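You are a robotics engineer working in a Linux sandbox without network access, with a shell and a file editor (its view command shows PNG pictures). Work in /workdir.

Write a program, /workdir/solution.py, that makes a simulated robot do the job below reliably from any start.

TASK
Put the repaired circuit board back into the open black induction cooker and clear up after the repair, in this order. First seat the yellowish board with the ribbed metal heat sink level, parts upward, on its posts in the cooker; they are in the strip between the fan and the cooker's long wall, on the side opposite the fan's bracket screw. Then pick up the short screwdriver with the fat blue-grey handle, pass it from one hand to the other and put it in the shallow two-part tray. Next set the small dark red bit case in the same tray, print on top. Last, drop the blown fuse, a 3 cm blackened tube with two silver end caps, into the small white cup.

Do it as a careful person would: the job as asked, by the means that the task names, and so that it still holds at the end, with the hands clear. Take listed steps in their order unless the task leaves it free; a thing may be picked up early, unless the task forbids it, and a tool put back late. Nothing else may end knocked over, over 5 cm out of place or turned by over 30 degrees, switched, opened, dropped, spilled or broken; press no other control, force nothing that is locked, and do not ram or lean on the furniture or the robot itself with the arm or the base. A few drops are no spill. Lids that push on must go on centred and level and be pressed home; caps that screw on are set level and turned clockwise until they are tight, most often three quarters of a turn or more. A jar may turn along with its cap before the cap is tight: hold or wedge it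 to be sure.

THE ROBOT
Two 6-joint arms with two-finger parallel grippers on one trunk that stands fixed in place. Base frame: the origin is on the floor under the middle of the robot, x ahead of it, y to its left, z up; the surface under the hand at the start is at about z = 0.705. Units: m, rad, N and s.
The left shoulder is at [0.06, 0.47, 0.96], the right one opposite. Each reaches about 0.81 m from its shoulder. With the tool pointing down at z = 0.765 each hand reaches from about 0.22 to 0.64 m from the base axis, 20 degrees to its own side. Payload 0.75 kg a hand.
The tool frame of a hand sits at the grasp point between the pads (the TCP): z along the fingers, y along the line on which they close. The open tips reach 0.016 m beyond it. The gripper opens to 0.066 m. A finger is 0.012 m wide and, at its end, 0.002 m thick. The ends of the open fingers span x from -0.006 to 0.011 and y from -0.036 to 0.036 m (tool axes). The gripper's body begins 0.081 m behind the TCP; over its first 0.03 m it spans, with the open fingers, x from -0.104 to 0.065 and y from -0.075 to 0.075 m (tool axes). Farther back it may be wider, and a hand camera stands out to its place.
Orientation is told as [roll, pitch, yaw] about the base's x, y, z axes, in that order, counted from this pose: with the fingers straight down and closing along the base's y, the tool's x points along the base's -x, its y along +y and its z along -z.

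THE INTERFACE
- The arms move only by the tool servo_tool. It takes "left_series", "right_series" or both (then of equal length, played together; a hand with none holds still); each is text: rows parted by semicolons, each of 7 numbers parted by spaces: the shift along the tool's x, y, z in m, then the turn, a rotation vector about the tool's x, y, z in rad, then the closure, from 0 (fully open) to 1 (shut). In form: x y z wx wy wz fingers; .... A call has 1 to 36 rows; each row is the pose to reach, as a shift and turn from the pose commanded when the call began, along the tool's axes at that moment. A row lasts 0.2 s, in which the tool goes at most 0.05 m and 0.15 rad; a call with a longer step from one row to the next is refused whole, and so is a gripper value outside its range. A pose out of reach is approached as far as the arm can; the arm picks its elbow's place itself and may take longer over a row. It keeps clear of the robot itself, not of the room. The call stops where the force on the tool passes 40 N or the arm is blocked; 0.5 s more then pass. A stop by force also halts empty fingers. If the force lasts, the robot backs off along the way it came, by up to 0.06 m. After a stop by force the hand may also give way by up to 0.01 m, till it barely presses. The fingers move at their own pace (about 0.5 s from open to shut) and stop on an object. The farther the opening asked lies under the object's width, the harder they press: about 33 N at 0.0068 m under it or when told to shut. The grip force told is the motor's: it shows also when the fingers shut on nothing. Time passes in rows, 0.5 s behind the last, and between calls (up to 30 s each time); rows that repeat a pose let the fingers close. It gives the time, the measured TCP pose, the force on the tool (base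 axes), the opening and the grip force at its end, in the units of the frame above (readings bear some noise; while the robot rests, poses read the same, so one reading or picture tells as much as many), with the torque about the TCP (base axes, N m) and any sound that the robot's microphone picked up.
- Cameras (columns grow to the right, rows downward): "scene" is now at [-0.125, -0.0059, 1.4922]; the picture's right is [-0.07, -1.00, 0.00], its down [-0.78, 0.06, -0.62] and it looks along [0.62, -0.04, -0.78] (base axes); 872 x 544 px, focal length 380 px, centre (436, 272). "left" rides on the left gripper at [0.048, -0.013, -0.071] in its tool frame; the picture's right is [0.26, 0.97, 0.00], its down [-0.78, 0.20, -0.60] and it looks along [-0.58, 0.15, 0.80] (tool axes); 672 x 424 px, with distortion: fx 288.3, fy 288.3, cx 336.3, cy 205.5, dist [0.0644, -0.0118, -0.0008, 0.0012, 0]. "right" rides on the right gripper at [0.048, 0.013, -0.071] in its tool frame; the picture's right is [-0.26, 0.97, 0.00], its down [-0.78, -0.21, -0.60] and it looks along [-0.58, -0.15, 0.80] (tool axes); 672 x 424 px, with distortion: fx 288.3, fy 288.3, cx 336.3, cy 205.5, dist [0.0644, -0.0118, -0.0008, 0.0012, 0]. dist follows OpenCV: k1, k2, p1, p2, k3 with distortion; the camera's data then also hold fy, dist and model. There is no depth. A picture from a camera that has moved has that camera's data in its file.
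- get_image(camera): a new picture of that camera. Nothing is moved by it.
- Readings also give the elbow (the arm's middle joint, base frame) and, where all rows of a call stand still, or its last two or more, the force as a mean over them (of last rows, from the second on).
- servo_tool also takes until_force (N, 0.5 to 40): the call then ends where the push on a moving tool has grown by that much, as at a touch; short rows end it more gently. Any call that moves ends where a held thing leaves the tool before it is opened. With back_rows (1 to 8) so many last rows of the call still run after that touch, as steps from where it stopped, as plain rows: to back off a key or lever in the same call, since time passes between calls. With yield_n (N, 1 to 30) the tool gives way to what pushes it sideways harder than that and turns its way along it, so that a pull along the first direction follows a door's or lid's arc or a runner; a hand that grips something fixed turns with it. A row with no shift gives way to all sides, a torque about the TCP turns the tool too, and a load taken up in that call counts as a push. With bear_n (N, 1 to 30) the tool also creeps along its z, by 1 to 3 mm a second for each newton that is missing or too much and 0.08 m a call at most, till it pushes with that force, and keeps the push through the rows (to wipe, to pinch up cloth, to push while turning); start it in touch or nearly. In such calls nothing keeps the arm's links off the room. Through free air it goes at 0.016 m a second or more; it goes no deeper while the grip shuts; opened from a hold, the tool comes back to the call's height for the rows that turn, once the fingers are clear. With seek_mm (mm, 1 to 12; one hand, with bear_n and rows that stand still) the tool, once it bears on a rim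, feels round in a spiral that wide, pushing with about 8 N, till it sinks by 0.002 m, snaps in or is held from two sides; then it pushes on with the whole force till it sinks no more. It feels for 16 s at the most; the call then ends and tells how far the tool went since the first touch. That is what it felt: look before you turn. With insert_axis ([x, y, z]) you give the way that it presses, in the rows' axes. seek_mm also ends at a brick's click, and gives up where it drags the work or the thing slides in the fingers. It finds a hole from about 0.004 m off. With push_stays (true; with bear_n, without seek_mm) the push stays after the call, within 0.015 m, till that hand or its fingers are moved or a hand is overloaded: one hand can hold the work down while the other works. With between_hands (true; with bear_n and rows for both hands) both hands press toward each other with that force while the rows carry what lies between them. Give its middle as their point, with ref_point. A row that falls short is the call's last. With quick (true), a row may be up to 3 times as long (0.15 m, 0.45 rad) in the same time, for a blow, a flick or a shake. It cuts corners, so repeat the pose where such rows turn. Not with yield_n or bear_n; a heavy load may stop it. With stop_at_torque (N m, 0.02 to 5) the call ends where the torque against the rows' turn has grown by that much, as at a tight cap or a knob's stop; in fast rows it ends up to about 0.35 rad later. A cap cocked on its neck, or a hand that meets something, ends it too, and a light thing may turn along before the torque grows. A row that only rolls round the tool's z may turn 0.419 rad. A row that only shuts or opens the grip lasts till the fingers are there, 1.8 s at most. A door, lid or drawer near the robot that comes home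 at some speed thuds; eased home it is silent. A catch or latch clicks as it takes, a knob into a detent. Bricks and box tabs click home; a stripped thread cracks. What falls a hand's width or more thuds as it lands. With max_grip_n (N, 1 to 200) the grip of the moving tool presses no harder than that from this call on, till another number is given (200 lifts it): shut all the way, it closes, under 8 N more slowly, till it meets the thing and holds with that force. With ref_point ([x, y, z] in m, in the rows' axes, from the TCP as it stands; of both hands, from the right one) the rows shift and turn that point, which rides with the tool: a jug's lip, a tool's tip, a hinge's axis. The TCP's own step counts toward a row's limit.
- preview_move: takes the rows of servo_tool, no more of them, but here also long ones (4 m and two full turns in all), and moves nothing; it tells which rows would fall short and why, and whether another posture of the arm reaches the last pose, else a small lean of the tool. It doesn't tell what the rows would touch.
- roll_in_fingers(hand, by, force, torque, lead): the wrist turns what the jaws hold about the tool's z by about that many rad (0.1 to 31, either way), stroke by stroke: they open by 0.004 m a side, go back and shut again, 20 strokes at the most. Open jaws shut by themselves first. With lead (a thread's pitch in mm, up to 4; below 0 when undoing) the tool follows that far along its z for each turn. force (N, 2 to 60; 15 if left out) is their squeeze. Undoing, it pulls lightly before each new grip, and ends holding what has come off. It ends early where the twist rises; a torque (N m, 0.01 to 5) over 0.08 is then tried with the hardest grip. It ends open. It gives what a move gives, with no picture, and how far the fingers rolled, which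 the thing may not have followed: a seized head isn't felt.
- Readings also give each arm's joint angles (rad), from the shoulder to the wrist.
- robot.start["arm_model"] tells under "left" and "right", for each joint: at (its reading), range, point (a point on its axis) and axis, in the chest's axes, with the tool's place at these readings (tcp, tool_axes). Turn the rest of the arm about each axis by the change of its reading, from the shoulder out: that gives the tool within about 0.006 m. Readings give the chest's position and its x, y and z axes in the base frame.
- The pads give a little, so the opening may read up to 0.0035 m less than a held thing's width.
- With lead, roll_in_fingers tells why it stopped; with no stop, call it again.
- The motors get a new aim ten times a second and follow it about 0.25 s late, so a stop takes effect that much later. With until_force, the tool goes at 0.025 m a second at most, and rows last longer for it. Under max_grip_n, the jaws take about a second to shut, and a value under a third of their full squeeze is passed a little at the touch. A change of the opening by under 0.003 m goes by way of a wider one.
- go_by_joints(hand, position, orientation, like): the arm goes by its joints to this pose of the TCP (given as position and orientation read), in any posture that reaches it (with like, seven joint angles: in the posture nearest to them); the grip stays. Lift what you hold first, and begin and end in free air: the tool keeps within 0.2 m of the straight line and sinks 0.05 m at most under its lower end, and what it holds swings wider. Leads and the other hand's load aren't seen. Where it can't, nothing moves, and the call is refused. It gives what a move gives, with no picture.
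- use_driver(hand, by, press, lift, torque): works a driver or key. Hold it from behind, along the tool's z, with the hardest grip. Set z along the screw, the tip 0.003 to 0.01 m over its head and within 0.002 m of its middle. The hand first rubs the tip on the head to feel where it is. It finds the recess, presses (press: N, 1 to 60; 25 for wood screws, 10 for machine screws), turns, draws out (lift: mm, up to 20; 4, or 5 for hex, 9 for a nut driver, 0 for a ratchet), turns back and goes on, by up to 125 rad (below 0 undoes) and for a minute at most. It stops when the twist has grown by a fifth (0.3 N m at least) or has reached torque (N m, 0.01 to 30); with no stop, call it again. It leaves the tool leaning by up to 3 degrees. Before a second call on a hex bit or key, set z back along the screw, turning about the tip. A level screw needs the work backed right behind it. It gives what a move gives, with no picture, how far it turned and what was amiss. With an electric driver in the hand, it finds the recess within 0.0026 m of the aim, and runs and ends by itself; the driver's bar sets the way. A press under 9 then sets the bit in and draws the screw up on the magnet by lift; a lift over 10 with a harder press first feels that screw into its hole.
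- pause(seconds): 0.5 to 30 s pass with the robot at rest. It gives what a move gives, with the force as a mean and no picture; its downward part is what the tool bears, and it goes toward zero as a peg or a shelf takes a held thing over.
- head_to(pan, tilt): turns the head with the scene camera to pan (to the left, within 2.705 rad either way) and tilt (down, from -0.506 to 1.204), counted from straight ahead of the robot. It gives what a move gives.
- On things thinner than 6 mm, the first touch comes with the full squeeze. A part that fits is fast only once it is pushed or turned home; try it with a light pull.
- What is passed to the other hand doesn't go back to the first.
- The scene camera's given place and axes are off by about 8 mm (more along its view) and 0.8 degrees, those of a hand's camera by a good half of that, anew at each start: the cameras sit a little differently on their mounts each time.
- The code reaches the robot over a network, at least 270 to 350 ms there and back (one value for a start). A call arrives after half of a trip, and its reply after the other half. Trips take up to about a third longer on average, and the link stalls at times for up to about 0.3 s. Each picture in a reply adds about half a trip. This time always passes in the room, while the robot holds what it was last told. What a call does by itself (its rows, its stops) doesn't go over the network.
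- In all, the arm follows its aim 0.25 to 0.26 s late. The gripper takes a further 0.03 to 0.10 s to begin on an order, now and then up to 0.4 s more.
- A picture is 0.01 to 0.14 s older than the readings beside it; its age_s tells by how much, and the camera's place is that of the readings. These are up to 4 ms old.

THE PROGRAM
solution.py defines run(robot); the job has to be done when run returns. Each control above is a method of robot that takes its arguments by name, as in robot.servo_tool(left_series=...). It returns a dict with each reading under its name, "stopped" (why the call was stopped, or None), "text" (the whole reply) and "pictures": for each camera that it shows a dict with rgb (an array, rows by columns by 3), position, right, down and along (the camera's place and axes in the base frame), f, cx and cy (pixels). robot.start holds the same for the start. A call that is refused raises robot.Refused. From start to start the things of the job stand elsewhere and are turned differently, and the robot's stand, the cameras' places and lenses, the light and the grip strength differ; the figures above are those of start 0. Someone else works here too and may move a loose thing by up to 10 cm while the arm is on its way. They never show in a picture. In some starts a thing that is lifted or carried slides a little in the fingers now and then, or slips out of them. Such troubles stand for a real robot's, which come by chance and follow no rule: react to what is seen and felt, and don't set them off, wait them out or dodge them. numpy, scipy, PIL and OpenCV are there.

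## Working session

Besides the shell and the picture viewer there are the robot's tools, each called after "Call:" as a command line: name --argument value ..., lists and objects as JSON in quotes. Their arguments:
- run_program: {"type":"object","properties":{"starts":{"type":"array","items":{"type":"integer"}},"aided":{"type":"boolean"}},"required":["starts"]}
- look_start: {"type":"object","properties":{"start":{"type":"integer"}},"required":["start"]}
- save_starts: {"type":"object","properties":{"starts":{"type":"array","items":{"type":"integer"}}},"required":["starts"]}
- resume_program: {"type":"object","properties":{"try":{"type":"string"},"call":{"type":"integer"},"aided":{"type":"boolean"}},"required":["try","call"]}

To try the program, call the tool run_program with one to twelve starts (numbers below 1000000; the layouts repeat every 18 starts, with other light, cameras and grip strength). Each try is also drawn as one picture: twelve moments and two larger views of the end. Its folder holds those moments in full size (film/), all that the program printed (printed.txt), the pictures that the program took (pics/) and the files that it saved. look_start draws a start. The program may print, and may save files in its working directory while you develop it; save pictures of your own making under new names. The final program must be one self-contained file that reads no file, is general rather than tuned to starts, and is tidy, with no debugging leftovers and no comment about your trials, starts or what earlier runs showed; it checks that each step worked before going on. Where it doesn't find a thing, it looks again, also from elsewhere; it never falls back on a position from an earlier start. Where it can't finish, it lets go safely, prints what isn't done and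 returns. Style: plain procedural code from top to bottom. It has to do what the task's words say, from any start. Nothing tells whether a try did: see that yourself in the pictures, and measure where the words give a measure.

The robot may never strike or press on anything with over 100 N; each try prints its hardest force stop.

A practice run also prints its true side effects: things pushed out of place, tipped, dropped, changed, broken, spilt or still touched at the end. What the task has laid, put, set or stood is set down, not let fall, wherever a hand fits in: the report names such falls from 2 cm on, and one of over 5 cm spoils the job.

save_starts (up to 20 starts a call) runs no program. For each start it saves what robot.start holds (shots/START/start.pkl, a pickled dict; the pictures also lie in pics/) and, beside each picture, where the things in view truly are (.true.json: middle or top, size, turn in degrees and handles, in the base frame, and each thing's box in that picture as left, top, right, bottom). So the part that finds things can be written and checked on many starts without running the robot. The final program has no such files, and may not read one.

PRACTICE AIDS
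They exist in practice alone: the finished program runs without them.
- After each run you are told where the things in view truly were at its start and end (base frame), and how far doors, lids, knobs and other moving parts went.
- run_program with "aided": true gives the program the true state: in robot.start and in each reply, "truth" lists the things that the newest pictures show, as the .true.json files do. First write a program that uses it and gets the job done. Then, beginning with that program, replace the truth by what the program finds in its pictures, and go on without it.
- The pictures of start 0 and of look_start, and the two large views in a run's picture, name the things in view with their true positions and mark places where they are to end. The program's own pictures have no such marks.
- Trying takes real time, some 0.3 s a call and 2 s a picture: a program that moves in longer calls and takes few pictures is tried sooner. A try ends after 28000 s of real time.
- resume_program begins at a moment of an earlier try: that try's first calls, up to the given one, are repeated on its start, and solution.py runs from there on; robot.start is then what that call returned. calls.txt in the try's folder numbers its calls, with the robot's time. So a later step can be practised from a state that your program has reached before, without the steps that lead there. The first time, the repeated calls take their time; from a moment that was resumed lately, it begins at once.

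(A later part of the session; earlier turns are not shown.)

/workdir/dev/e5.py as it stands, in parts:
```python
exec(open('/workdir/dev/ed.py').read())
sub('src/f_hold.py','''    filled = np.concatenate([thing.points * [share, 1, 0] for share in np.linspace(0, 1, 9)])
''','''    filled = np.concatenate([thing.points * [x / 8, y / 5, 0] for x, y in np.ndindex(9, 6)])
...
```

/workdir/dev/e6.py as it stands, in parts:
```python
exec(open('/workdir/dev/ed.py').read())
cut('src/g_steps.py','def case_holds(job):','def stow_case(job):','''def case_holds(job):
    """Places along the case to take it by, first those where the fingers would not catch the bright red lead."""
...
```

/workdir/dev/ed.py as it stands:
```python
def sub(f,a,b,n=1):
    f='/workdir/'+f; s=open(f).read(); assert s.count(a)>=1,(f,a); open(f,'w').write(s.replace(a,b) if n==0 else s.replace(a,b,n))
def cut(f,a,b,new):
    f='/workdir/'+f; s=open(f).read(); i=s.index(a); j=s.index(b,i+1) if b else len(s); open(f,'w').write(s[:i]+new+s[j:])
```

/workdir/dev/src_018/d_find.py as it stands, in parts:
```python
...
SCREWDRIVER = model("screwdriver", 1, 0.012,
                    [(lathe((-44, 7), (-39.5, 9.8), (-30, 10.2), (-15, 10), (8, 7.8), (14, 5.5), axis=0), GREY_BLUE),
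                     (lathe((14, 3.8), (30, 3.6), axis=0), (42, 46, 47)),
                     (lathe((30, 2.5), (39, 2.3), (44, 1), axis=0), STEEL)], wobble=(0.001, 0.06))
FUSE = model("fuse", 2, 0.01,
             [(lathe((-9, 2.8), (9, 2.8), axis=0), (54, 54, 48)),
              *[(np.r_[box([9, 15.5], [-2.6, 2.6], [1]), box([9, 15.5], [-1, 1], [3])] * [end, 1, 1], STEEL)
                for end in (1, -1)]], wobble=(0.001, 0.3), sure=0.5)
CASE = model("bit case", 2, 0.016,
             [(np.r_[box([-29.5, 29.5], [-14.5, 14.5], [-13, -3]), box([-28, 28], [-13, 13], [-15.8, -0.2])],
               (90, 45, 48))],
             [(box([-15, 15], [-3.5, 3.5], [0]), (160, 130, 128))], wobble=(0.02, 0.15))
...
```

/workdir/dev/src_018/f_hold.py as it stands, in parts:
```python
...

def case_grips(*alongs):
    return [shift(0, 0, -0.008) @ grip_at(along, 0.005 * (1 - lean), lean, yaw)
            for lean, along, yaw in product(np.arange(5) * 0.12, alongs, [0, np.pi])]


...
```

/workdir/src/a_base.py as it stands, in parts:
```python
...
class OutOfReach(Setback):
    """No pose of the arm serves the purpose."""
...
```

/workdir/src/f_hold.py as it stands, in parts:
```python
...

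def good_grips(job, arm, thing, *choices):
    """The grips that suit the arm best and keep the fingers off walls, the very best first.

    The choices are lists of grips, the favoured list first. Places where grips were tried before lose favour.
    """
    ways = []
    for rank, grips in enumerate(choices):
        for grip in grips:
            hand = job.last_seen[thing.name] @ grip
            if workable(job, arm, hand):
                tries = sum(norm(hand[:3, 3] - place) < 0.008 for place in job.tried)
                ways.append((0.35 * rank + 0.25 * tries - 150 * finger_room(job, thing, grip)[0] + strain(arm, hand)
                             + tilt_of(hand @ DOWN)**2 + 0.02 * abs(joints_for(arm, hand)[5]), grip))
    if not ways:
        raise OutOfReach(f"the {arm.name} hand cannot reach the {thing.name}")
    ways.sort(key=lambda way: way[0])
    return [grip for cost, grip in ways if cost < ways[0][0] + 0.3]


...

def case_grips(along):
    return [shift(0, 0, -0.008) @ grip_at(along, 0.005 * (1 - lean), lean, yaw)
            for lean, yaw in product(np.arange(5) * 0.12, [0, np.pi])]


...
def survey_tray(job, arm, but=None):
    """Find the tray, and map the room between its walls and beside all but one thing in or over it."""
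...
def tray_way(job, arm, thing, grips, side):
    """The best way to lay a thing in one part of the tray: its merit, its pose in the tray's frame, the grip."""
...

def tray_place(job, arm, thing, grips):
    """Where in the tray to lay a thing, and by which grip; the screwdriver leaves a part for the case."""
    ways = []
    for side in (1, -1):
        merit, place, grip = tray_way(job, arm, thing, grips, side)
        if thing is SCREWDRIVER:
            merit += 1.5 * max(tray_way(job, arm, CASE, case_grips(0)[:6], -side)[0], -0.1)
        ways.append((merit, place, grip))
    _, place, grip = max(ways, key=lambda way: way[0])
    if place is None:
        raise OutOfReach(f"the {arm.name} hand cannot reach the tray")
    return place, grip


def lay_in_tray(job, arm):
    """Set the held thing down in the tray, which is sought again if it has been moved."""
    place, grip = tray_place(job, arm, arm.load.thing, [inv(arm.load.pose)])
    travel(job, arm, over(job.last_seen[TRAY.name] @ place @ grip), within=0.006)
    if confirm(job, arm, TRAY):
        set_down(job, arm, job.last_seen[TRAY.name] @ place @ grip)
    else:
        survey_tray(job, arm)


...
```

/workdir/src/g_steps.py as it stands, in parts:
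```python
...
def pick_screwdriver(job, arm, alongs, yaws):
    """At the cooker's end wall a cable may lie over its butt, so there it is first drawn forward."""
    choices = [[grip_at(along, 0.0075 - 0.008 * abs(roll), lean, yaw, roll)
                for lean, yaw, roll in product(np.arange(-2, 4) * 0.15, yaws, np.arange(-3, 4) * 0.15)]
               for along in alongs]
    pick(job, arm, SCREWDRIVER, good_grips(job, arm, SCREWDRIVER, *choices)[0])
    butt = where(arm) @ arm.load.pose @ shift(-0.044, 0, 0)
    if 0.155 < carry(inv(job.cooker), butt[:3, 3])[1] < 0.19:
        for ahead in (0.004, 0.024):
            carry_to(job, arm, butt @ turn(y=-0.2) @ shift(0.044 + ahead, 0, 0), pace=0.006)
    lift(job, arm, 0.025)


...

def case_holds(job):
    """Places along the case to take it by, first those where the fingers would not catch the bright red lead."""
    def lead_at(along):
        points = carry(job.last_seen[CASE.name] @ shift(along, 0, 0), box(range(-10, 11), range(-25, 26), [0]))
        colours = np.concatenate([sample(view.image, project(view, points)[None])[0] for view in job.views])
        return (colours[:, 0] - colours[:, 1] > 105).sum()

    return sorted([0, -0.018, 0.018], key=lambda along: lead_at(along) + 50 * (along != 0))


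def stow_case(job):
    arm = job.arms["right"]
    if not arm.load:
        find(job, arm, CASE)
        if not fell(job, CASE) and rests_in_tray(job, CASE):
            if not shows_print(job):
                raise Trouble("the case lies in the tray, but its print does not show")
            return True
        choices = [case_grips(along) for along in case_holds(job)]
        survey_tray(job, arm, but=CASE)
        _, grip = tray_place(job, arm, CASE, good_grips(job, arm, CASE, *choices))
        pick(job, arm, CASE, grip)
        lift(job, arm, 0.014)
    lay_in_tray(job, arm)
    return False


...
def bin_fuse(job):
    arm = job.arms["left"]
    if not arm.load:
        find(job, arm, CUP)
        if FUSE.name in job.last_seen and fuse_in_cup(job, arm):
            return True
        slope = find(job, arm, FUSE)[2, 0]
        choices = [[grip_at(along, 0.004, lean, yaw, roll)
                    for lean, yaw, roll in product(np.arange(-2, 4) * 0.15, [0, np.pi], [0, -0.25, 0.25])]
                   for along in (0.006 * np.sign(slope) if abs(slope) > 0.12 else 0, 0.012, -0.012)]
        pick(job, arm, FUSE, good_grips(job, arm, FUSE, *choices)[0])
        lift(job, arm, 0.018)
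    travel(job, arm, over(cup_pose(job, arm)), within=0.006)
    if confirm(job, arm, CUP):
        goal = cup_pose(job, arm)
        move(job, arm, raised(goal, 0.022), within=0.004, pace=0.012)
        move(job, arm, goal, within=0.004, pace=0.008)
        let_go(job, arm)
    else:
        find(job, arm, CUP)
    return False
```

```bash
cd /workdir && cat src/e_look.py && cat src/a_base.py
```

```text
# ---------------------------------------------------------------- looking for things

LIKELY = 0.3


def find_cooker(job):
    """Draw the hands back from the bench, and find cooker and lamp with the scene camera."""
    for arm in job.arms.values():
        here = where(arm)
        if here[0, 3] > 0.28 and here[2, 3] > 0.93:
            move(job, arm, placed(here, np.array([0.27, here[1, 3], here[2, 3]])), within=0.03)
        park(job, arm)
    for pan, tilt in [(0.0, 0.95), (0.15, 0.85), (-0.15, 1.05)]:
        take_reading(job, job.robot.head_to(pan=pan, tilt=tilt))
        job.scene = take_view(job)
        score, cooker = fits_near(job, COOKER, [job.scene], shift(0.45, 0.05, BOSS_HEIGHT), 0.2, swing=0.7)[0]
        if score > LIKELY:
            job.lamp = fits_near(job, LAMP, [job.scene], shift(0.7, -0.1, LAMP.level), 0.25)[0][1][:3, 3]
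            return shift(*cooker[:2, 3], BOSS_HEIGHT) @ turn(z=heading(cooker[:3, 0]))
    raise Trouble("the cooker was not found")


def get_bearings(job):
    """Find the cooker and calibrate both arms on it."""
    begin_calibration(job, find_cooker(job))
    for arm in job.arms.values():
        views = []
        for pose in survey_poses(job, arm):
            travel(job, arm, pose)
            views.append(take_view(job, arm))
        park(job, arm)
        for least_score in (14, 6):
            marks = sum(calibrate(job, view, least_score) for view in views)
        if marks < 10:
            raise Setback(f"the {arm.name} arm could not be calibrated")
    job.lamp = job.lamp + (job.cooker - job.rough_cooker)[:3, 3]
    return True


def crossing(sightings, level):
    """Where lines of sight (view, pose) meet, drawn weakly toward a height."""
    rows, targets = [[0, 0, 0.05]], [0.05 * level]
    for view, pose in sightings:
        ray = pose[:3, 3] - view.pose[:3, 3]
        across = np.eye(3) - np.outer(ray, ray) / (ray @ ray)
        rows += list(across)
        targets += list(across @ pose[:3, 3])
    return np.linalg.lstsq(rows, targets, rcond=None)[0]


def as_left(job, thing, pose):
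    """Whether a pose is where the thing was left in the tray, whose shaded walls may weaken its match."""
    return (thing.name in job.last_seen and ground_at(job, thing, pose[:3, 3]) == PALE
            and norm((pose - job.last_seen[thing.name])[:3, 3]) < 0.015)


def sight(job, arm, thing, place, yaws):
    """Look at a place from two sides. Returns what may be the thing: each with score, pose and the views."""
    distance = look_distance(thing) + (0.07 if arm.load else 0)
    first = look_at(job, arm, place, distance, yaws[0])
    fits = sorted(fits_near(job, thing, [first], shift(*place), 0.12),
                  key=lambda fit: 0.7 * norm(fit[1][:3, 3] - place) - fit[0])
    guesses = [pose for score, pose in fits if score > LIKELY][:3]
    if not guesses:
        return []
    views, finds = [first, look_at(job, arm, guesses[0][:3, 3], distance, yaws[1], earlier=first)], []
    for guess in guesses:
        _, again = fits_near(job, thing, views[1:], guess, 0.03, swing=0.4)[0]
        centre = crossing(zip(views, [guess, again]), place[2])
        if abs(centre[2] - thing.level) < 0.004:
            centre[2] = thing.level
        if TABLE_HEIGHT - 0.003 < centre[2] < thing.level + 0.045:
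            score, pose = fits_near(job, thing, views, placed(guess, centre), 0.006, swing=0.2)[0]
            finds.append((score + 0.1 * as_left(job, thing, pose), pose, views))
    return finds


def places_to_look(job, arm, thing):
    """Where the thing may be, likeliest first."""
    if thing.name in job.last_seen:
        last = job.last_seen[thing.name][:3, 3]
        yield from [last + [x, y, 0] for x, y in [(0, 0), (0.07, 0), (0, 0.08), (-0.08, 0), (0, -0.08)]]
    if thing in (TRAY, CASE, CUP):
        plane = shift(job.cooker[0, 3] + 0.06, job.cooker[1, 3] + 0.15 * arm.side, thing.level)
        yield from [pose[:3, 3] for _, pose in fits_near(job, thing, [job.scene], plane, 0.26)[:3]]
    for x, y in [(0, 0.09), (0.08, 0.09), (-0.06, 0), (0.06, -0.08), (-0.04, 0.28), (0.12, 0.28), (0.2, 0.05)]:
        yield np.r_[carry(job.cooker, [x, y * arm.side, 0])[:2], thing.level]


def find(job, arm, thing):
    """Look for the thing, the second time from other sides. The longer it takes, the weaker a match may be."""
    park(job, other(job, arm))
    if not arm.load and arm.closure:
        set_fingers(job, arm, FULL_OPENING)
    finds, bar = [], thing.sure
    for yaws in ([0.1, -1.3 * arm.side], [-0.8 * arm.side, 0.7 * arm.side]):
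        for place in places_to_look(job, arm, thing):
            with suppress(OutOfReach):
                finds += sight(job, arm, thing, place, yaws)
            score, pose, job.views = max(finds, key=lambda found: found[0], default=(0, None, []))
            if score > bar:
                job.last_seen[thing.name], job.scores[thing.name] = pose, score
                return pose
            bar -= 0.003
    raise Trouble(f"the {thing.name} was not found")


def confirm(job, arm, thing):
    """Look from where the hand is whether the thing is still in its place, and note that place afresh.

    The fingers may hide much of it, so a weaker match will do each time it has been sought anew.
    """
    views, pose = [take_view(job, arm)], job.last_seen[thing.name]
    ground = ground_at(job, thing, pose[:3, 3])
    _, nearby = search(thing, views, pose, 0.005, [0], ground, fine_cell(thing))[0]
    fits = [judge(thing, views, start, [0.003, 0.003, 0.0001, 0.001, 0.001, 0.02], ground) for start in (pose, nearby)]
    score, pose = max(fits, key=lambda fit: fit[0])
    if score < min(LIKELY, 0.6 * job.scores[thing.name]) * 0.88**job.doubts.count(thing.name):
        job.doubts.append(thing.name)
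        return False
    job.last_seen[thing.name] = pose
    return True
"""Seat the circuit board in the cooker, then put away screwdriver, bit case and fuse.

The arms' readings are some degrees off, so each arm first calibrates itself on the
cooker's brass screw bosses. Things are found by matching simple solid models to the
pictures. Poses are 4 x 4 matrices in the base frame; units are m, rad and N.
"""
from contextlib import suppress
from itertools import product
from types import SimpleNamespace as Record

import cv2
import numpy as np
from numpy.linalg import inv, norm
from scipy.optimize import least_squares
from scipy.spatial import ConvexHull
from scipy.spatial.transform import Rotation


class Trouble(Exception):
    """A step cannot be carried on as planned."""


class Setback(Trouble):
    """A thing has been moved, missed or lost; its step is taken up again."""


class OutOfReach(Setback):
    """No pose of the arm serves the purpose."""


# ---------------------------------------------------------------- geometry

def twist(six):
    """Pose from a shift and a rotation vector."""
    pose = np.eye(4)
    pose[:3, 3] = six[:3]
    pose[:3, :3] = cv2.Rodrigues(np.array(six[3:], float))[0]
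    return pose


def shift(x, y, z):
    return twist([x, y, z, 0, 0, 0])


def turn(x=0.0, y=0.0, z=0.0):
    return twist([0, 0, 0, x, y, z])


def step_to(start, end):
    """Shift and rotation vector from one pose to another, in the axes of the first."""
    change = inv(start) @ end
    return np.r_[change[:3, 3], Rotation.from_matrix(change[:3, :3]).as_rotvec()]


def carry(pose, points):
    return np.asarray(points, float) @ pose[:3, :3].T + pose[:3, 3]


def placed(pose, position):
    """The same axes at another position."""
    return shift(*(position - pose[:3, 3])) @ pose


def raised(pose, height):
    return shift(0, 0, height) @ pose


def heading(direction):
    return np.arctan2(direction[1], direction[0])


def tilt_of(pose):
    return np.arccos(np.clip(pose[2, 2], -1, 1))


def angle_between(one, two):
    return np.arctan2(norm(np.cross(one, two)), one @ two)


def box(xs, ys, zs):
    """Corners of a box or rectangle, given in mm."""
    return np.array(list(product(xs, ys, zs)), float) / 1000


def solid(corners, margin):
    """Bounding planes of a convex body, grown by a margin."""
    planes = np.unique(ConvexHull(corners).equations.round(6), axis=0)
    return planes - [0, 0, 0, margin]


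def block_gap(frame, blocks, points):
    """How far points are from blocks (x from, x to, y from, y to, top; mm in a frame). Negative inside."""
    x, y, z = np.moveaxis(carry(inv(frame), points), -1, 0)[..., None]
    x_from, x_to, y_from, y_to, top = np.transpose(blocks) / 1000
    beyond = np.stack([np.maximum(x_from - x, x - x_to), np.maximum(y_from - y, y - y_to), z - top])
    return (norm(np.maximum(beyond, 0), axis=0) + np.minimum(beyond.max(0), 0)).min(-1)


def hidden(points, eye, planes):
    """Which points lie in or behind a convex body, as seen from the eye."""
    at_point = points @ planes[:, :3].T + planes[:, 3]
    rise = planes[:, :3] @ eye + planes[:, 3] - at_point
    crossing = -at_point / np.where(rise == 0, 1e-12, rise)
    enter = np.where(rise < 0, crossing, 0).max(-1)
    leave = np.where(rise >= 0, crossing, 1).min(-1)
    return np.maximum(enter, 0) < np.minimum(leave, 1)


# ---------------------------------------------------------------- the arms

TABLE_HEIGHT, BOSS_HEIGHT = 0.705, 0.735
SIDES = {"left": 1, "right": -1}
DOWN = turn(y=np.pi)
FULL_OPENING = 0.066
TIP = 0.016
UPPER_ARM, FOREARM, HAND = np.array([0.06, 0, 0.3]), 0.3, 0.2
JOINT_LOW = np.array([-3.0, -1.7, 0.62, -2.9, 0.2, -2.9])
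JOINT_HIGH = np.array([3.0, 1.21, 2.9, 2.9, 2.1, 2.9])
# Friction lets each joint rest this far to either side of its mean sag.
JOINT_PLAY = np.array([2.5, 17, 7, 2.5, 4, 2]) / 1000
JOINT_SAG = np.array([0, 8, -2, -3, 2, 3]) / 1000
# Likely size of an arm's errors: joint zeros, camera shift and turn, shoulder place.
ARM_ERROR = np.r_[15, 15, 15, 50, 50, 25, [4] * 3, [9] * 3, [8] * 3] / 1000
FINGER = [np.r_[box([-4.5, 7.5], [0.5, 2.5], [16]), box([-19, 22], [1, 19], [-40])],
          box([-26, 26], [1, 26], [-39, -66])]
GRIPPER_BODY = box([-104, 65], [-75, 75], [-66, -150])


def tool_pose(arm, q):
    """Where the tool of a faultless arm is at these joint angles."""
    elbow = shift(*arm.shoulder) @ turn(z=q[0]) @ turn(y=q[1]) @ shift(*UPPER_ARM)
    wrist = elbow @ turn(y=q[2]) @ shift(0, 0, FOREARM) @ turn(z=q[3]) @ turn(y=q[4])
    return wrist @ twist([0, 0, HAND, 0, 0, q[5]])


def joint_angles(arm, pose):
    """The inverse of tool_pose; the elbow comes out straight where the pose is too far."""
    wrist = pose[:3, 3] - HAND * pose[:3, 2] - arm.shoulder
    span, upper = norm(wrist), norm(UPPER_ARM)
    crank = np.arctan2(UPPER_ARM[0], UPPER_ARM[2])
    at_shoulder = np.arccos(np.clip((span**2 + upper**2 - FOREARM**2) / (2 * span * upper), -1, 1))
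    at_elbow = np.arccos(np.clip((span**2 - upper**2 - FOREARM**2) / (2 * upper * FOREARM), -1, 1))
    q = [heading(wrist), np.arccos(wrist[2] / span) - at_shoulder - crank, at_elbow + crank]
    rest = inv(turn(z=q[0]) @ turn(y=q[1] + q[2])) @ pose
    return np.r_[q, heading(rest[:3, 2]), tilt_of(rest), np.arctan2(rest[2, 1], -rest[2, 0])]


def true_pose(arm, q, error=None):
    """Where the tool really is when the joints read q."""
    error = arm.error if error is None else error
    return shift(*error[12:]) @ tool_pose(arm, q + error[:6])


def joints_for(arm, pose):
    """What the joints read when the tool really is at this pose."""
    return joint_angles(arm, shift(*-arm.error[12:]) @ pose) - arm.error[:6]


def where(arm):
    return true_pose(arm, arm.q)


def read_pose(reading, hand):
    roll, pitch, yaw = reading[hand + "_orientation"]
    return shift(*reading[hand + "_position"]) @ turn(z=yaw) @ turn(y=pitch) @ turn(x=roll) @ DOWN


def camera_pose(picture):
    pose = shift(*picture["position"])
    pose[:3, :3] = np.transpose([picture["right"], picture["down"], picture["along"]])
    return pose


def take_reading(job, reading):
    for hand, arm in job.arms.items():
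        arm.q = joint_angles(arm, read_pose(reading, hand))
        arm.opening = reading[hand + "_opening"]
        if reading["stopped"]:
            arm.command = read_pose(reading, hand)


def set_up(robot):
    """The record of all that is known; cooker and lamp have rough places until they are found."""
    job = Record(robot=robot, arms={}, cooker=shift(0.45, 0.05, BOSS_HEIGHT), lamp=np.array([2.0, 0, 2.0]),
                 last_seen={}, scores={}, doubts=[], tried=[], fallen=None, seated=False, passed=False)
    for hand, side in SIDES.items():
        pose = read_pose(robot.start, hand)
        job.arms[hand] = Record(
            name=hand, side=side, shoulder=np.array([0.06, 0.47 * side, 0.96]),
            mount=inv(pose) @ camera_pose(robot.start["pictures"][hand]),
            error=np.zeros(len(ARM_ERROR)), command=pose, sag=JOINT_SAG.copy(), closure=0.0, load=None)
    take_reading(job, robot.start)
    return job


def other(job, arm):
    return job.arms["right" if arm.name == "left" else "left"]


# ---------------------------------------------------------------- moving

def check_loads(job):
    for arm in job.arms.values():
        if arm.load and arm.opening < arm.load.least_opening:
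            thing, (x, y, z) = arm.load.thing, (where(arm) @ arm.load.pose)[:3, 3]
            job.last_seen[thing.name] = shift(x, y, thing.level)
            job.fallen, arm.load = thing if z > TABLE_HEIGHT + 0.045 else None, None
            raise Setback(f"the {thing.name} slipped out of the {arm.name} hand")


def send(job, arm, poses, **options):
    """Command the poses one after another. Returns why the arm stopped, or None."""
    rows = []
    for start, end in zip([arm.command] + poses, poses):
        step = step_to(start, end)
        parts = int(max(norm(step[:3]) / 0.045, norm(step[3:]) / 0.14)) + 1
        rows += [start @ twist(step * (k + 1) / parts) for k in range(parts)]
    for first in range(0, len(rows), 36):
        batch = rows[first:first + 36]
        text = ";".join(" ".join(f"{v:.5f}" for v in [*step_to(arm.command, row), arm.closure])
                        for row in batch)
        reading = job.robot.servo_tool(**{arm.name + "_series": text}, **options)
        arm.command = batch[-1]
        take_reading(job, reading)
        check_loads(job)
        if reading["stopped"]:
            return reading["stopped"]
    return None


def follow(job, arm, path, free=True):
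    """Lead the joints along a path, each command running ahead by the joint's friction."""
    start, poses = arm.q, []
    last, command = start, joint_angles(arm, arm.command)
    for q in path:
        way = np.sign(q - last) * (abs(q - last) > 0.0012)
        command = np.where(way == 0, command, q - arm.sag + way * JOINT_PLAY)
        last = np.where(way == 0, last, q)
        poses.append(tool_pose(arm, command))
    stopped = send(job, arm, poses)
    if free and not stopped:
        lag = arm.q - command
        slid = (arm.q - start) * way > 0.004
        sag = np.where(slid, lag + way * JOINT_PLAY, np.clip(arm.sag, lag - JOINT_PLAY, lag + JOINT_PLAY))
        arm.sag = np.clip(arm.sag + 0.6 * (sag - arm.sag), JOINT_SAG - 0.025, JOINT_SAG + 0.025)
    return stopped


def path_to(arm, goal, pace):
    """Joint angles for each row of a straight move; pace is the tool's way in one row."""
    start = where(arm)
    step = step_to(start, goal)
    rows = int(max(norm(step[:3]), abs(joints_for(arm, goal) - arm.q).max() / 5) / pace) + 1
    return [joints_for(arm, start @ twist(step * (k + 1) / rows)) for k in range(rows)]


def arrived(arm, goal, within):
    miss = step_to(where(arm), goal)
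    return norm(miss[:3]) < within and norm(miss[3:]) < 0.008 + 4 * within


def move(job, arm, goal, within=0.006, pace=0.022):
    """Bring the tool straight to the goal, and correct until it is close enough."""
    stops = 0
    for _ in range(6):
        stops += bool(follow(job, arm, path_to(arm, goal, pace)))
        if stops > 2:
            raise Setback(f"the {arm.name} arm was stopped on its way")
        if arrived(arm, goal, within):
            return


def set_fingers(job, arm, opening, force=200):
    arm.closure = float(np.clip(1 - opening / FULL_OPENING, 0, 1))
    send(job, arm, [arm.command] * 5, max_grip_n=force)


def touch_down(job, arm, goal):
    """A short slow move that may end in touch, and so is not corrected."""
    follow(job, arm, path_to(arm, goal, 0.003), free=False)


# ---------------------------------------------------------------- pictures

def hand_solids(pose, opening, with_body):
    parts = [(part + [0, opening / 2, 0]) * [1, side, 1] for part in FINGER for side in (1, -1)]
    return [solid(carry(pose, part), 0.002) for part in parts + [GRIPPER_BODY] * with_body]


def take_view(job, arm=None, of_load=False):
    """A picture from a hand's camera, or from the scene camera, of what is held or else past it."""
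    name = arm.name if arm else "scene"
    picture = job.robot.get_image(camera=name)["pictures"][name]
    view = Record(arm=arm, image=np.float32(picture["rgb"]), pose=camera_pose(picture),
                  focal=np.array([picture["f"], picture.get("fy", picture["f"])]),
                  centre=np.array([picture["cx"], picture["cy"]]),
                  distortion=picture.get("dist", np.zeros(5)),
                  hands=[(each, each.q, each.opening) for each in job.arms.values()],
                  loads=[solid(carry(where(each) @ each.load.pose, each.load.thing.points), 0.003)
                         for each in job.arms.values() if each.load and not of_load])
    if arm:
        view.q = joint_angles(arm, view.pose @ inv(arm.mount))
    aim_view(view)
    return view


def eye_pose(arm, q, error=None):
    error = arm.error if error is None else error
    return true_pose(arm, q, error) @ twist(error[6:12]) @ arm.mount


def aim_view(view):
    """Give a view its calibrated pose and the hands that stand in its way."""
    if view.arm:
        view.pose = eye_pose(view.arm, view.q)
    view.blockers = view.loads + [part for arm, q, opening in view.hands
                                  for part in hand_solids(true_pose(arm, q), opening, arm is not view.arm)]


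def to_pixels(view, local):
    """Pixels of points given in the camera's axes."""
    k1, k2, p1, p2 = view.distortion[:4]
    flat = np.clip(local[..., :2] / np.maximum(local[..., 2:], 1e-4), -1.7, 1.7)
    x, y = flat[..., 0], flat[..., 1]
    r = x * x + y * y
    radial = 1 + k1 * r + k2 * r * r
    bent = np.stack([x * radial + 2 * p1 * x * y + p2 * (r + 2 * x * x),
                     y * radial + 2 * p2 * x * y + p1 * (r + 2 * y * y)], -1)
    return bent * view.focal + view.centre


def project(view, points):
    return to_pixels(view, carry(inv(view.pose), points))


def visible(view, points):
    pixels = project(view, points)
    seen = ((pixels > 3) & (pixels < np.array(view.image.shape[1::-1]) - 4)).all(-1)
    for planes in view.blockers:
        seen[seen] = ~hidden(points[seen], view.pose[:3, 3], planes)
    return seen


def sample(image, pixels):
    return cv2.remap(image, np.float32(pixels), None, cv2.INTER_LINEAR, borderMode=cv2.BORDER_REPLICATE)


def plane_grid(pose, half, cell):
    """A square of points in the x-y plane of a pose; columns run along x, rows along y."""
    ticks = np.arange(-round(half / cell), round(half / cell) + 1) * cell
    x, y = np.meshgrid(ticks, ticks)
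    return carry(pose, np.dstack([x, y, 0 * x]))
```

```bash
cd /workdir && cat > dev/e7.py <<'EOF'
exec(open('/workdir/dev/ed.py').read())
cut('src/g_steps.py','def case_holds(job):','def stow_case(job):','')
sub('src/g_steps.py','''        choices = [case_grips(along) for along in case_holds(job)]
        survey_tray(job, arm, but=CASE)
        _, grip = tray_place(job, arm, CASE, good_grips(job, arm, CASE, *choices))
''','''        survey_tray(job, arm, but=CASE)
        _, grip = tray_place(job, arm, CASE, *ranked_grips(job, arm, CASE, case_grips(0), case_grips(-0.012, 0.012)))
''')
sub('src/g_steps.py','good_grips(job, arm, SCREWDRIVER, *choices)[0]','ranked_grips(job, arm, SCREWDRIVER, *choices)[0][0]')
sub('src/g_steps.py','good_grips(job, arm, FUSE, *choices)[0]','ranked_grips(job, arm, FUSE, *choices)[0][0]')
sub('src/f_hold.py','''def good_grips(job, arm, thing, *choices):
    """The grips that suit the arm best and keep the fingers off walls, the very best first.
''','''def ranked_grips(job, arm, thing, *choices):
    """The grips within reach, in bands of like worth: first those that suit the arm and keep off walls.
''')
sub('src/f_hold.py','''    return [grip for cost, grip in ways if cost < ways[0][0] + 0.3]
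''','''    return [[grip for _, grip in band] for _, band in groupby(ways, lambda way: (way[0] - ways[0][0]) // 0.3)]
''')
sub('src/a_base.py','from itertools import product','from itertools import groupby, product')
sub('src/f_hold.py','def case_grips(along):','def case_grips(*alongs):')
sub('src/f_hold.py','for lean, yaw in product(np.arange(5) * 0.12, [0, np.pi])]','for lean, along, yaw in product(np.arange(5) * 0.12, alongs, [0, np.pi])]')
cut('src/f_hold.py','def tray_place(job, arm, thing, grips):','def lay_in_tray','''def tray_place(job, arm, thing, *choices):
    """Where in the tray to lay a thing, and by which grip from the first list of grips that serves.

    The screwdriver leaves a part for the case.
    """
    for grips in choices:
        ways = []
        for side in (1, -1):
            merit, place, grip = tray_way(job, arm, thing, grips, side)
            if thing is SCREWDRIVER:
                merit += 1.5 * max(tray_way(job, arm, CASE, case_grips(0)[:6], -side)[0], -0.1)
            ways.append((merit, place, grip))
        _, place, grip = max(ways, key=lambda way: way[0])
        if place is not None:
            return place, grip
    raise OutOfReach(f"the {arm.name} hand cannot reach the tray")


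''')
EOF
python dev/e7.py && cat src/d_find.py | sed -n 1,130p; cat dev/hook.py; cat dev/g0.py dev/ld.py
```

```text
# ---------------------------------------------------------------- what things look like

def lathe(*rings, axis=2):
    """Points of a round body from (place on the axis, radius) pairs in mm."""
    angles = np.arange(20) * np.pi / 10
    points = [[radius * np.cos(a), radius * np.sin(a), place] for place, radius in rings for a in angles]
    return np.roll(points, axis - 2, axis=1) / 1000


def model(name, symmetry, level, parts, patches=(), wobble=(0.005, 0.005), sure=0.42):
    """A thing made of convex parts (points, colour) and of patches that have no sharp outline.

    Flat parts are markings on the others. Symmetry is how often it looks alike in a turn, 0 if
    round. Level is the usual height of its origin over the bench, wobble its likely tilt about x and y,
    sure the score from which on it counts as found.
    """
    shapes, colours = zip(*parts, *patches)
    points = np.concatenate(shapes)
    return Record(name=name, symmetry=symmetry, shapes=shapes, colours=colours, sharp=len(parts), points=points,
                  level=TABLE_HEIGHT + level, wobble=wobble, sure=sure, radius=norm(points, axis=1).max())


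TAN, DARK, PALE, BLUE, GREY_BLUE = (180, 150, 98), (46, 50, 52), (175, 170, 152), (25, 91, 140), (50, 66, 78)
WHITE, SHADED, STEEL, CAPACITOR = (210, 205, 185), (155, 152, 135), (140, 143, 140), (66, 66, 62)

COOKER = model("cooker", 1, 0.03,
               [(box([-141, 141], [-184, 184], [-30, 4]), (55, 55, 55)),
                (lathe((-2, 14)) + MARKS[7] * [1, 1, 0], WHITE)])
LAMP = model("lamp", 0, 0.296,
             [(carry(SHADE_TILT, lathe((0, 90), (30, 87), (60, 74), (85, 56), (95, 45))), BLUE),
              (carry(SHADE_TILT, lathe((115, 40), (148, 39), (160, 28))), BLUE)], wobble=(0.03, 0.03))
BOARD = model("board", 1, 0.04,
              [(box([-85, 85], [-41, 41], [-1.6, 0]), (170, 145, 75)),
               (box([13, 83], [-5, 39], [0, 24.6]), (130, 128, 118)),
               (box([14.5, 40.7], [-39.5, -8.3], [0, 24]), CAPACITOR),
               (box([57.5, 81.8], [-39.4, -10.1], [0, 24]), CAPACITOR),
               (box([-79.7, -40.6], [-33.5, -10.2], [0, 23.6]), CAPACITOR)],
              [(lathe((0, 14), (11, 14)) + [-0.002, -0.025, 0], (100, 60, 25))], wobble=(0.05, 0.05))
SCREWDRIVER = model("screwdriver", 1, 0.012,
                    [(lathe((-44, 7), (-39.5, 9.8), (-30, 10.2), (-15, 10), (8, 7.8), (14, 5.5), axis=0), GREY_BLUE),
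                     (lathe((14, 3.8), (30, 3.6), axis=0), (42, 46, 47)),
                     (lathe((30, 2.5), (39, 2.3), (44, 1), axis=0), STEEL)], wobble=(0.001, 0.06))
FUSE = model("fuse", 2, 0.01,
             [(lathe((-9, 2.8), (9, 2.8), axis=0), (54, 54, 48)),
              *[(np.r_[box([9, 15.5], [-2.6, 2.6], [1]), box([9, 15.5], [-1, 1], [3])] * [end, 1, 1], STEEL)
                for end in (1, -1)]], wobble=(0.001, 0.3), sure=0.5)
CASE = model("bit case", 2, 0.016,
             [(np.r_[box([-29.5, 29.5], [-14.5, 14.5], [-13, -3]), box([-28, 28], [-13, 13], [-15.8, -0.2])],
               (90, 45, 48))],
             [(box([-15, 15], [-3.5, 3.5], [0]), (160, 130, 128))], wobble=(0.02, 0.15))
TRAY = model("tray", 2, 0.022,
             [(box([-74.5, 74.5], [-49.5, 49.5], [-22, 0]), SHADED), (box([-75, 75], [-50, 50], [0]), WHITE),
              *[(box([1.2, 72.7], [-47.7, 47.7], [0]) * [side, 1, 1], SHADED) for side in (1, -1)]],
             [(box([12, 62], [-36, 36], [-8]) * [side, 1, 1], WHITE) for side in (1, -1)])
CUP = model("cup", 0, 0.05,
            [(lathe((-50, 23), (0, 29.8)), (120, 125, 118)), (lathe((0, 30.2)), WHITE),
             (lathe((0, 28)), (130, 138, 130))])


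# ---------------------------------------------------------------- finding things

OPPONENTS = np.float32([[0.6, 1.5, 0.8], [0.6, 0, -1.6], [0.6, -1.5, 0.8]])
TONE_WEIGHTS = np.float32([0.5, 1.6, 2.5])
# How much an offset in brightness, or in a hue, counts against a match.
TONE_OFFSETS = [0.03, 0.25, 0.1]


def tones(colours):
    """Brightness and two hues, to which light and colour cast only add a constant."""
    return np.log(np.float32(colours) + 18) @ OPPONENTS * TONE_WEIGHTS


def palette(thing, ground):
    """The colours of the ground and of the thing's parts; bare steel mirrors a pale ground."""
    return np.array([ground] + [ground if (each, ground) == (STEEL, PALE) else each for each in thing.colours])


def painted(thing, eye, flatten, size):
    """A square picture of the parts' numbers, counted from 1; flatten says where a point falls."""
    image = np.zeros((size, size), np.uint8)
    depths = [norm(shape - eye, axis=1).max() * np.ptp(shape, axis=0).all() for shape in thing.shapes]
    for k in np.argsort(np.negative(depths), kind="stable"):
        outline = cv2.convexHull(np.int32(flatten(thing.shapes[k]) * 16))
        cv2.fillConvexPoly(image, outline, int(k + 1), shift=4)
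    return image


def shrunk(image):
    """A third of the size, with the middle kept."""
    return cv2.blur(np.float32(image), (5, 5))[::3, ::3]


def pattern_of(thing, yaw, eye, size, cell, ground):
    """The turned thing's tones as the eye sees them in the plane of its origin, and their weights."""
    def flatten(points):
        points = carry(turn(z=yaw), points)
        return 3 * size + 3 / cell * (eye + (points - eye) * eye[2] / (eye[2] - points[:, 2:]))[:, :2]

    parts = painted(thing, carry(turn(z=-yaw), eye), flatten, 6 * size + 1)
    around = cv2.dilate(parts, cv2.getStructuringElement(cv2.MORPH_ELLIPSE, (15, 15)))
    return tones(shrunk(palette(thing, ground)[parts])), shrunk(0.3 * (parts > 0) + 0.7 * (around > 0))


def search(thing, views, plane, reach, yaws, ground, cell):
    """Poses with their origin in this plane where the thing matches, best first, with scores up to 1."""
    def summed(layer, kernel):
        return cv2.filter2D(layer, -1, kernel)[size:-size, size:-size]

    size, steps = int(1.35 * thing.radius / cell) + 4, round(reach / cell)
    grid = plane_grid(plane, (size + steps) * cell, cell / 3)
    shared, total, cover = np.zeros((3, len(yaws), 2 * steps + 1, 2 * steps + 1))
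    for view in views:
        seen = np.float32(visible(view, grid[::3, ::3]))
        picture = tones(shrunk(sample(view.image, project(view, grid)))) * seen[..., None]
        layers = np.dstack([seen, picture, (picture**2).sum(2)])
        for k, yaw in enumerate(yaws):
            pattern, weight = pattern_of(thing, yaw, (inv(plane) @ view.pose)[:3, 3], size, cell, ground)
            mean = (pattern * weight[..., None]).sum((0, 1)) / weight.sum()
            pattern -= mean
            count, *sums, squares = np.moveaxis(summed(layers, weight), 2, 0)
            count = np.maximum(count, 1)
            cover[k] = np.maximum(cover[k], count / weight.sum())
            power = weight * (pattern**2).sum(2)
            total[k] += squares + 0.9 * summed(seen, power) + 0.1 * power.sum()
            for c, offset in enumerate(TONE_OFFSETS):
                shown = summed(seen, weight * pattern[..., c])
                shared[k] += 2 * (summed(picture[..., c], weight * pattern[..., c]) - shown * sums[c] / count)
                total[k] += (offset * (sums[c] - shown - mean[c] * count)**2 - sums[c]**2 - shown**2) / count


# ======================= dev hooks
import pickle as _pk, time as _time
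DEV = Record(views=[], moves=[], truth={}, job=None, notes=[], calls=0, reads=[], t=0, was={}, inhand={})
_print, _out = print, open('dev.txt', 'w')
def print(*a): _print(*a, file=_out, flush=True)
_take_reading = take_reading
def take_reading(job, r):
    _take_reading(job, r); DEV.t = r['time']
    DEV.reads.append((r['time'], len(DEV.views), {h: (a.q.copy(), r[h + '_ft_force'], r[h + '_wrist_torque'], r[h + '_opening'], r[h + '_grasp_force']) for h, a in job.arms.items()}, r['stopped']))
    for line in r['text'].split('\n'):
        if any(w in line.lower() for w in ('sound', 'heard', 'thud', 'click')): print('  SOUND t%.0f' % DEV.t, line[:120])
def watch(job, v):
    held = {NAMES[n][0]: h for h, (n, p) in v.held.items()}
    for n, t in v.truth.items():
        if 'centre' not in t or n in ('stiff wire offcut', 'capacitor', 'relay', 'long bolt', 'bridge rectifier', 'power transistor', 'ceramic terminal'): continue
        c = np.array(t['centre']); w = DEV.was.get(n)
        if n in held:
            a = job.arms[held[n]]; P = job.cooker @ inv(true_cooker()) @ shift(*c); name = a.load.thing.name
            mine = where(a) @ a.load.pose @ shift(0, 0, -NAMES[name][1])
            print('  held', held[n][0], name, 'v%d' % v.n, 'true-mine (tool) %.1f %.1f %.1f' % tuple((P - mine)[:3, 3] @ where(a)[:3, :3] * 1e3), 'yaw %.0f/%.0f tilt %.0f/%.0f' % (t['yaw'], np.degrees(heading(mine[:3, 0])), t['tilt'], np.degrees(tilt_of(mine))))
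            DEV.was[n] = None; continue
        if w is not None and (norm(c - w[0]) > 0.0035 or abs((t.get('yaw', 0) - w[1] + 180) % 360 - 180) > 6) and 'lead' not in n and 'cord' not in n:
            print('  MOVED', n, 'v%d-%d' % (w[2], v.n), (c - w[0]).round(3), 'yaw %.0f' % (t.get('yaw', 0) - w[1]), 'tilt', t.get('tilt'))
        DEV.was[n] = (c, t.get('yaw', 0), v.n)
def _truth(r):
    for t in (r.get('truth') or []): DEV.truth[t['name']] = t
_take_view, _follow, _set_up = take_view, follow, set_up
def set_up(robot):
    DEV.job = _set_up(robot); _truth(robot.start)
    get = robot.get_image
    def get_image(**k):
        r = get(**k); _truth(r); DEV.now = {t['name']: t for t in (r.get('truth') or [])}; return r
    try: robot.get_image = get_image
    except Exception as e: print('no hook', e)
    return DEV.job
def take_view(job, arm=None, of_load=False):
    v = _take_view(job, arm, of_load); v.load_solids = v.loads; v.t = DEV.t; v.n = len(DEV.views); v.truth = dict(getattr(DEV, 'now', {}))
    v.held = {h: (a.load.thing.name, a.load.pose.copy()) for h, a in job.arms.items() if a.load}; v.errors = {h: a.error.copy() for h, a in job.arms.items()}; v.cooker = job.cooker
    v.state = {h: (a.q.copy(), a.opening) for h, a in job.arms.items()}
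    v.jpg = cv2.imencode('.jpg', np.uint8(v.image)[:, :, ::-1], [cv2.IMWRITE_JPEG_QUALITY, 98, cv2.IMWRITE_JPEG_SAMPLING_FACTOR, cv2.IMWRITE_JPEG_SAMPLING_FACTOR_444])[1]
    DEV.views.append(v)
    try: watch(job, v)
    except Exception as e: print('watch failed', repr(e))
    return v
def follow(job, arm, path, free=True):
    q = arm.q.copy(); s = _follow(job, arm, path, free)
    DEV.moves.append((arm.name, len(path), q, path[-1], arm.q.copy(), joint_angles(arm, arm.command), arm.sag.copy(), s, len(DEV.views)))
    if s: print('stop: v%d' % len(DEV.views), s[:110], arm.q.round(2))
    return s
def keep():
    vs = [{k: (x.name if k == 'arm' and x else x) for k, x in vars(v).items() if k not in ('image', 'hands')} for v in DEV.views]
    j = DEV.job
    for a in j.arms.values(): a.load = None
    _pk.dump(dict(views=vs, moves=DEV.moves, reads=DEV.reads, truth=DEV.truth, arms=j.arms, cooker=j.cooker, lamp=j.lamp, notes=DEV.notes, last=j.last_seen, true=true_cooker()), open('log.pkl', 'wb'))
NAMES = {'board': ('cooker circuit board', -0.0117), 'screwdriver': ('stubby screwdriver', 0), 'fuse': ('blackened fuse', 0), 'bit case': ('dark red bit case', 0.008), 'tray': ('sorting tray', 0.011), 'cup': ('parts washing cup', 0.025)}
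def true_cooker():
    T = DEV.truth
    if not hasattr(DEV, 'ck'):
        for n, off in [('fan bracket screw', (0.081, 0.061)), ('cooker fan rotor', (0.017, 0.068)), ('induction cooker base', (0, 0)), ('cooker circuit board', (-0.048, 0.113)), ('lamp shade', (-0.207, 0.326)), ('parts washing cup', (-0.19, -0.1))]:
            if n in T:
                c = np.array(T[n]['centre'][:2]) + off
                DEV.ck = shift(0.4026 + round((c[0] - 0.4) / 0.05) * 0.05, 0.084 + round((c[1] - 0.084) / 0.05) * 0.05, 0.735) @ turn(z=np.radians(2)); break
        else: return DEV.job.cooker
    return DEV.ck
def versus(thing, pose):
    n, dz = NAMES[thing.name]; t = getattr(DEV, 'now', {}).get(n)
    if not t or pose is None: return '[?]'
    P = DEV.job.cooker @ inv(true_cooker()) @ shift(*t['centre']) @ turn(z=np.radians(t['yaw'])) @ shift(0, 0, dz)
    s = 360 / thing.symmetry if thing.symmetry else 1e-9
    return '[%.1f %.1f %.1f %.0f t%d]' % (*((pose - P)[:3, 3] * 1e3), (np.degrees(heading(pose[:3, 0]) - heading(P[:3, 0])) + s / 2) % s - s / 2, t['tilt'])
def mm(six): return '(%.1f %.1f %.1f|%.1f %.1f %.1f)' % (*(six[:3] * 1e3), *np.degrees(six[3:]))
_fits_near = fits_near
def fits_near(job, thing, views, plane, reach, swing=np.pi):
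    F = _fits_near(job, thing, views, plane, reach, swing)
    DEV.notes.append(('fit', thing.name, [v.n for v in views], plane, reach, F, [v.pose for v in views]))
    if thing.name in NAMES and getattr(DEV, 'loud', 0): print(' fit', thing.name, [v.n for v in views], *['%.2f' % f[0] for f in F[:2]], versus(thing, F[0][1]))
    return F
exec(open('/workdir/dev/f1.py').read())
NAMES = {'board': ('cooker circuit board', -0.0117), 'screwdriver': ('stubby screwdriver', 0), 'fuse': ('blackened fuse', 0), 'bit case': ('dark red bit case', 0.008), 'tray': ('sorting tray', 0.011), 'cup': ('parts washing cup', 0.025)}
TH={t.name:t for t in (BOARD,SCREWDRIVER,FUSE,CASE,TRAY,CUP)}
def tv(d,v,name):
    n,dz=NAMES[name]; t=v.truth.get(n)
    if not t or v.cooker is None: return None
    return v.cooker@inv(d['true'])@shift(*t['centre'])@turn(z=np.radians(t['yaw']))@shift(0,0,dz)
def runs(p='01[02]_*'): return [os.path.basename(os.path.dirname(f)) for f in sorted(glob.glob(f'/workdir/runs/{p}/log.pkl'))]
def e4(th,P,Q):
    s=360/th.symmetry if th.symmetry else 1e-9
    return np.r_[(Q-P)[:3,3]*1e3,(np.degrees(heading(Q[:3,0])-heading(P[:3,0]))+s/2)%s-s/2]
def hand_at(job,v,h): return true_pose(job.arms[h],v.state[h][0],v.errors[h])
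def masked(job,v):
    w=Record(**vars(v)); w.blockers=list(v.blockers)+[solid(carry(hand_at(job,v,h)@p,TH[n].points),0.003) for h,(n,p) in v.held.items()]; return w
def halved(view):
    return Record(**{**vars(view), "image": cv2.resize(view.image, None, fx=0.5, fy=0.5, interpolation=cv2.INTER_AREA), "focal": view.focal / 2, "centre": (view.centre - 0.5) / 2})
import glob,pickle,sys,os,time
exec(''.join(open(f).read() for f in sorted(glob.glob('/workdir/src/[a-y]_*.py'))))
np.set_printoptions(precision=2,suppress=True,linewidth=200)
def load(run):
    d=pickle.load(open(glob.glob(f'/workdir/runs/{run}/log.pkl')[0],'rb'))
    job=Record(robot=None,arms=d['arms'],cooker=d['cooker'],lamp=d['lamp'],sightings=[]); V=[]
    for v in d['views']:
        v=Record(**v); v.arm=job.arms[v.arm] if v.arm else None; v.image=np.float32(cv2.imdecode(v.jpg,1)[:,:,::-1]); v.tag=getattr(v,'tag',''); V.append(v)
        if isinstance(getattr(v,'loads',{}),dict): v.held=getattr(v,'loads',{}); v.loads=[]
    return job,V,d
def reaim(job,v):
    v.hands=[(job.arms[h],q,o) for h,(q,o) in v.state.items()]
    aim_view(v)
def bgr(v,g=1): return np.ascontiguousarray(np.uint8(255*(np.clip(v.image if hasattr(v,'image') else v,0,255)/255)**g)[:,:,::-1])
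def tile(ims,cols,path='/workdir/dev/v.png',scale=1):
    ims=list(ims); H=max(i.shape[0] for i in ims); W=max(i.shape[1] for i in ims)
    ims=[cv2.copyMakeBorder(i,0,H-i.shape[0],0,W-i.shape[1],0) for i in ims]
    while len(ims)%cols: ims.append(0*ims[0])
    out=np.vstack([np.hstack(ims[i:i+cols]) for i in range(0,len(ims),cols)])
    cv2.imwrite(path,cv2.resize(out,None,fx=scale,fy=scale,interpolation=cv2.INTER_AREA if scale<1 else cv2.INTER_CUBIC))
def label(im,t): cv2.putText(im,str(t),(3,16),0,0.55,(0,255,255),2); return im
def loadcal(name):
    d=pickle.load(open(f'/workdir/dev/cal_{name}.pkl','rb'))
    job=Record(robot=None,arms=d['arms'],cooker=d['cooker'],lamp=d['lamp'],sightings=[]); V=[]
    for v in d['views']:
        v=Record(**v); v.arm=job.arms[v.arm] if v.arm else None; v.image=np.float32(cv2.imdecode(v.jpg,1)[:,:,::-1]); v.tag=getattr(v,'tag',''); v.loads=[]; reaim(job,v); V.append(v)
    return job,V,d
def rect(v,pose,hx,hy,cell,g=0.7,grid=0.01):
    xs=np.arange(-hx,hx,cell); ys=np.arange(hy,-hy,-cell); x,y=np.meshgrid(xs,ys)
    im=bgr(cv2.remap(v.image,np.float32(project(v,carry(pose,np.dstack([x,y,0*x])))),None,cv2.INTER_CUBIC),g)
    if grid:
        for a in np.arange(-20,21)*grid:
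            if abs(a)<hx: cv2.putText(im,'%d'%round(a*1e3),(int((a+hx)/cell)-8,im.shape[0]-3),0,0.35,(0,255,255))
            for b in np.arange(-20,21)*grid:
                if abs(a)<hx and abs(b)<hy: cv2.drawMarker(im,(int(round((a+hx)/cell)),int(round((hy-b)/cell))),(0,255,0),cv2.MARKER_CROSS,3)
    return im
def tpose(job,d,n,dz=0):
    t=d['truth'][n]; return job.cooker@inv(d['true'])@shift(*t['centre'])@turn(z=np.radians(t['yaw']))@shift(0,0,dz)
```

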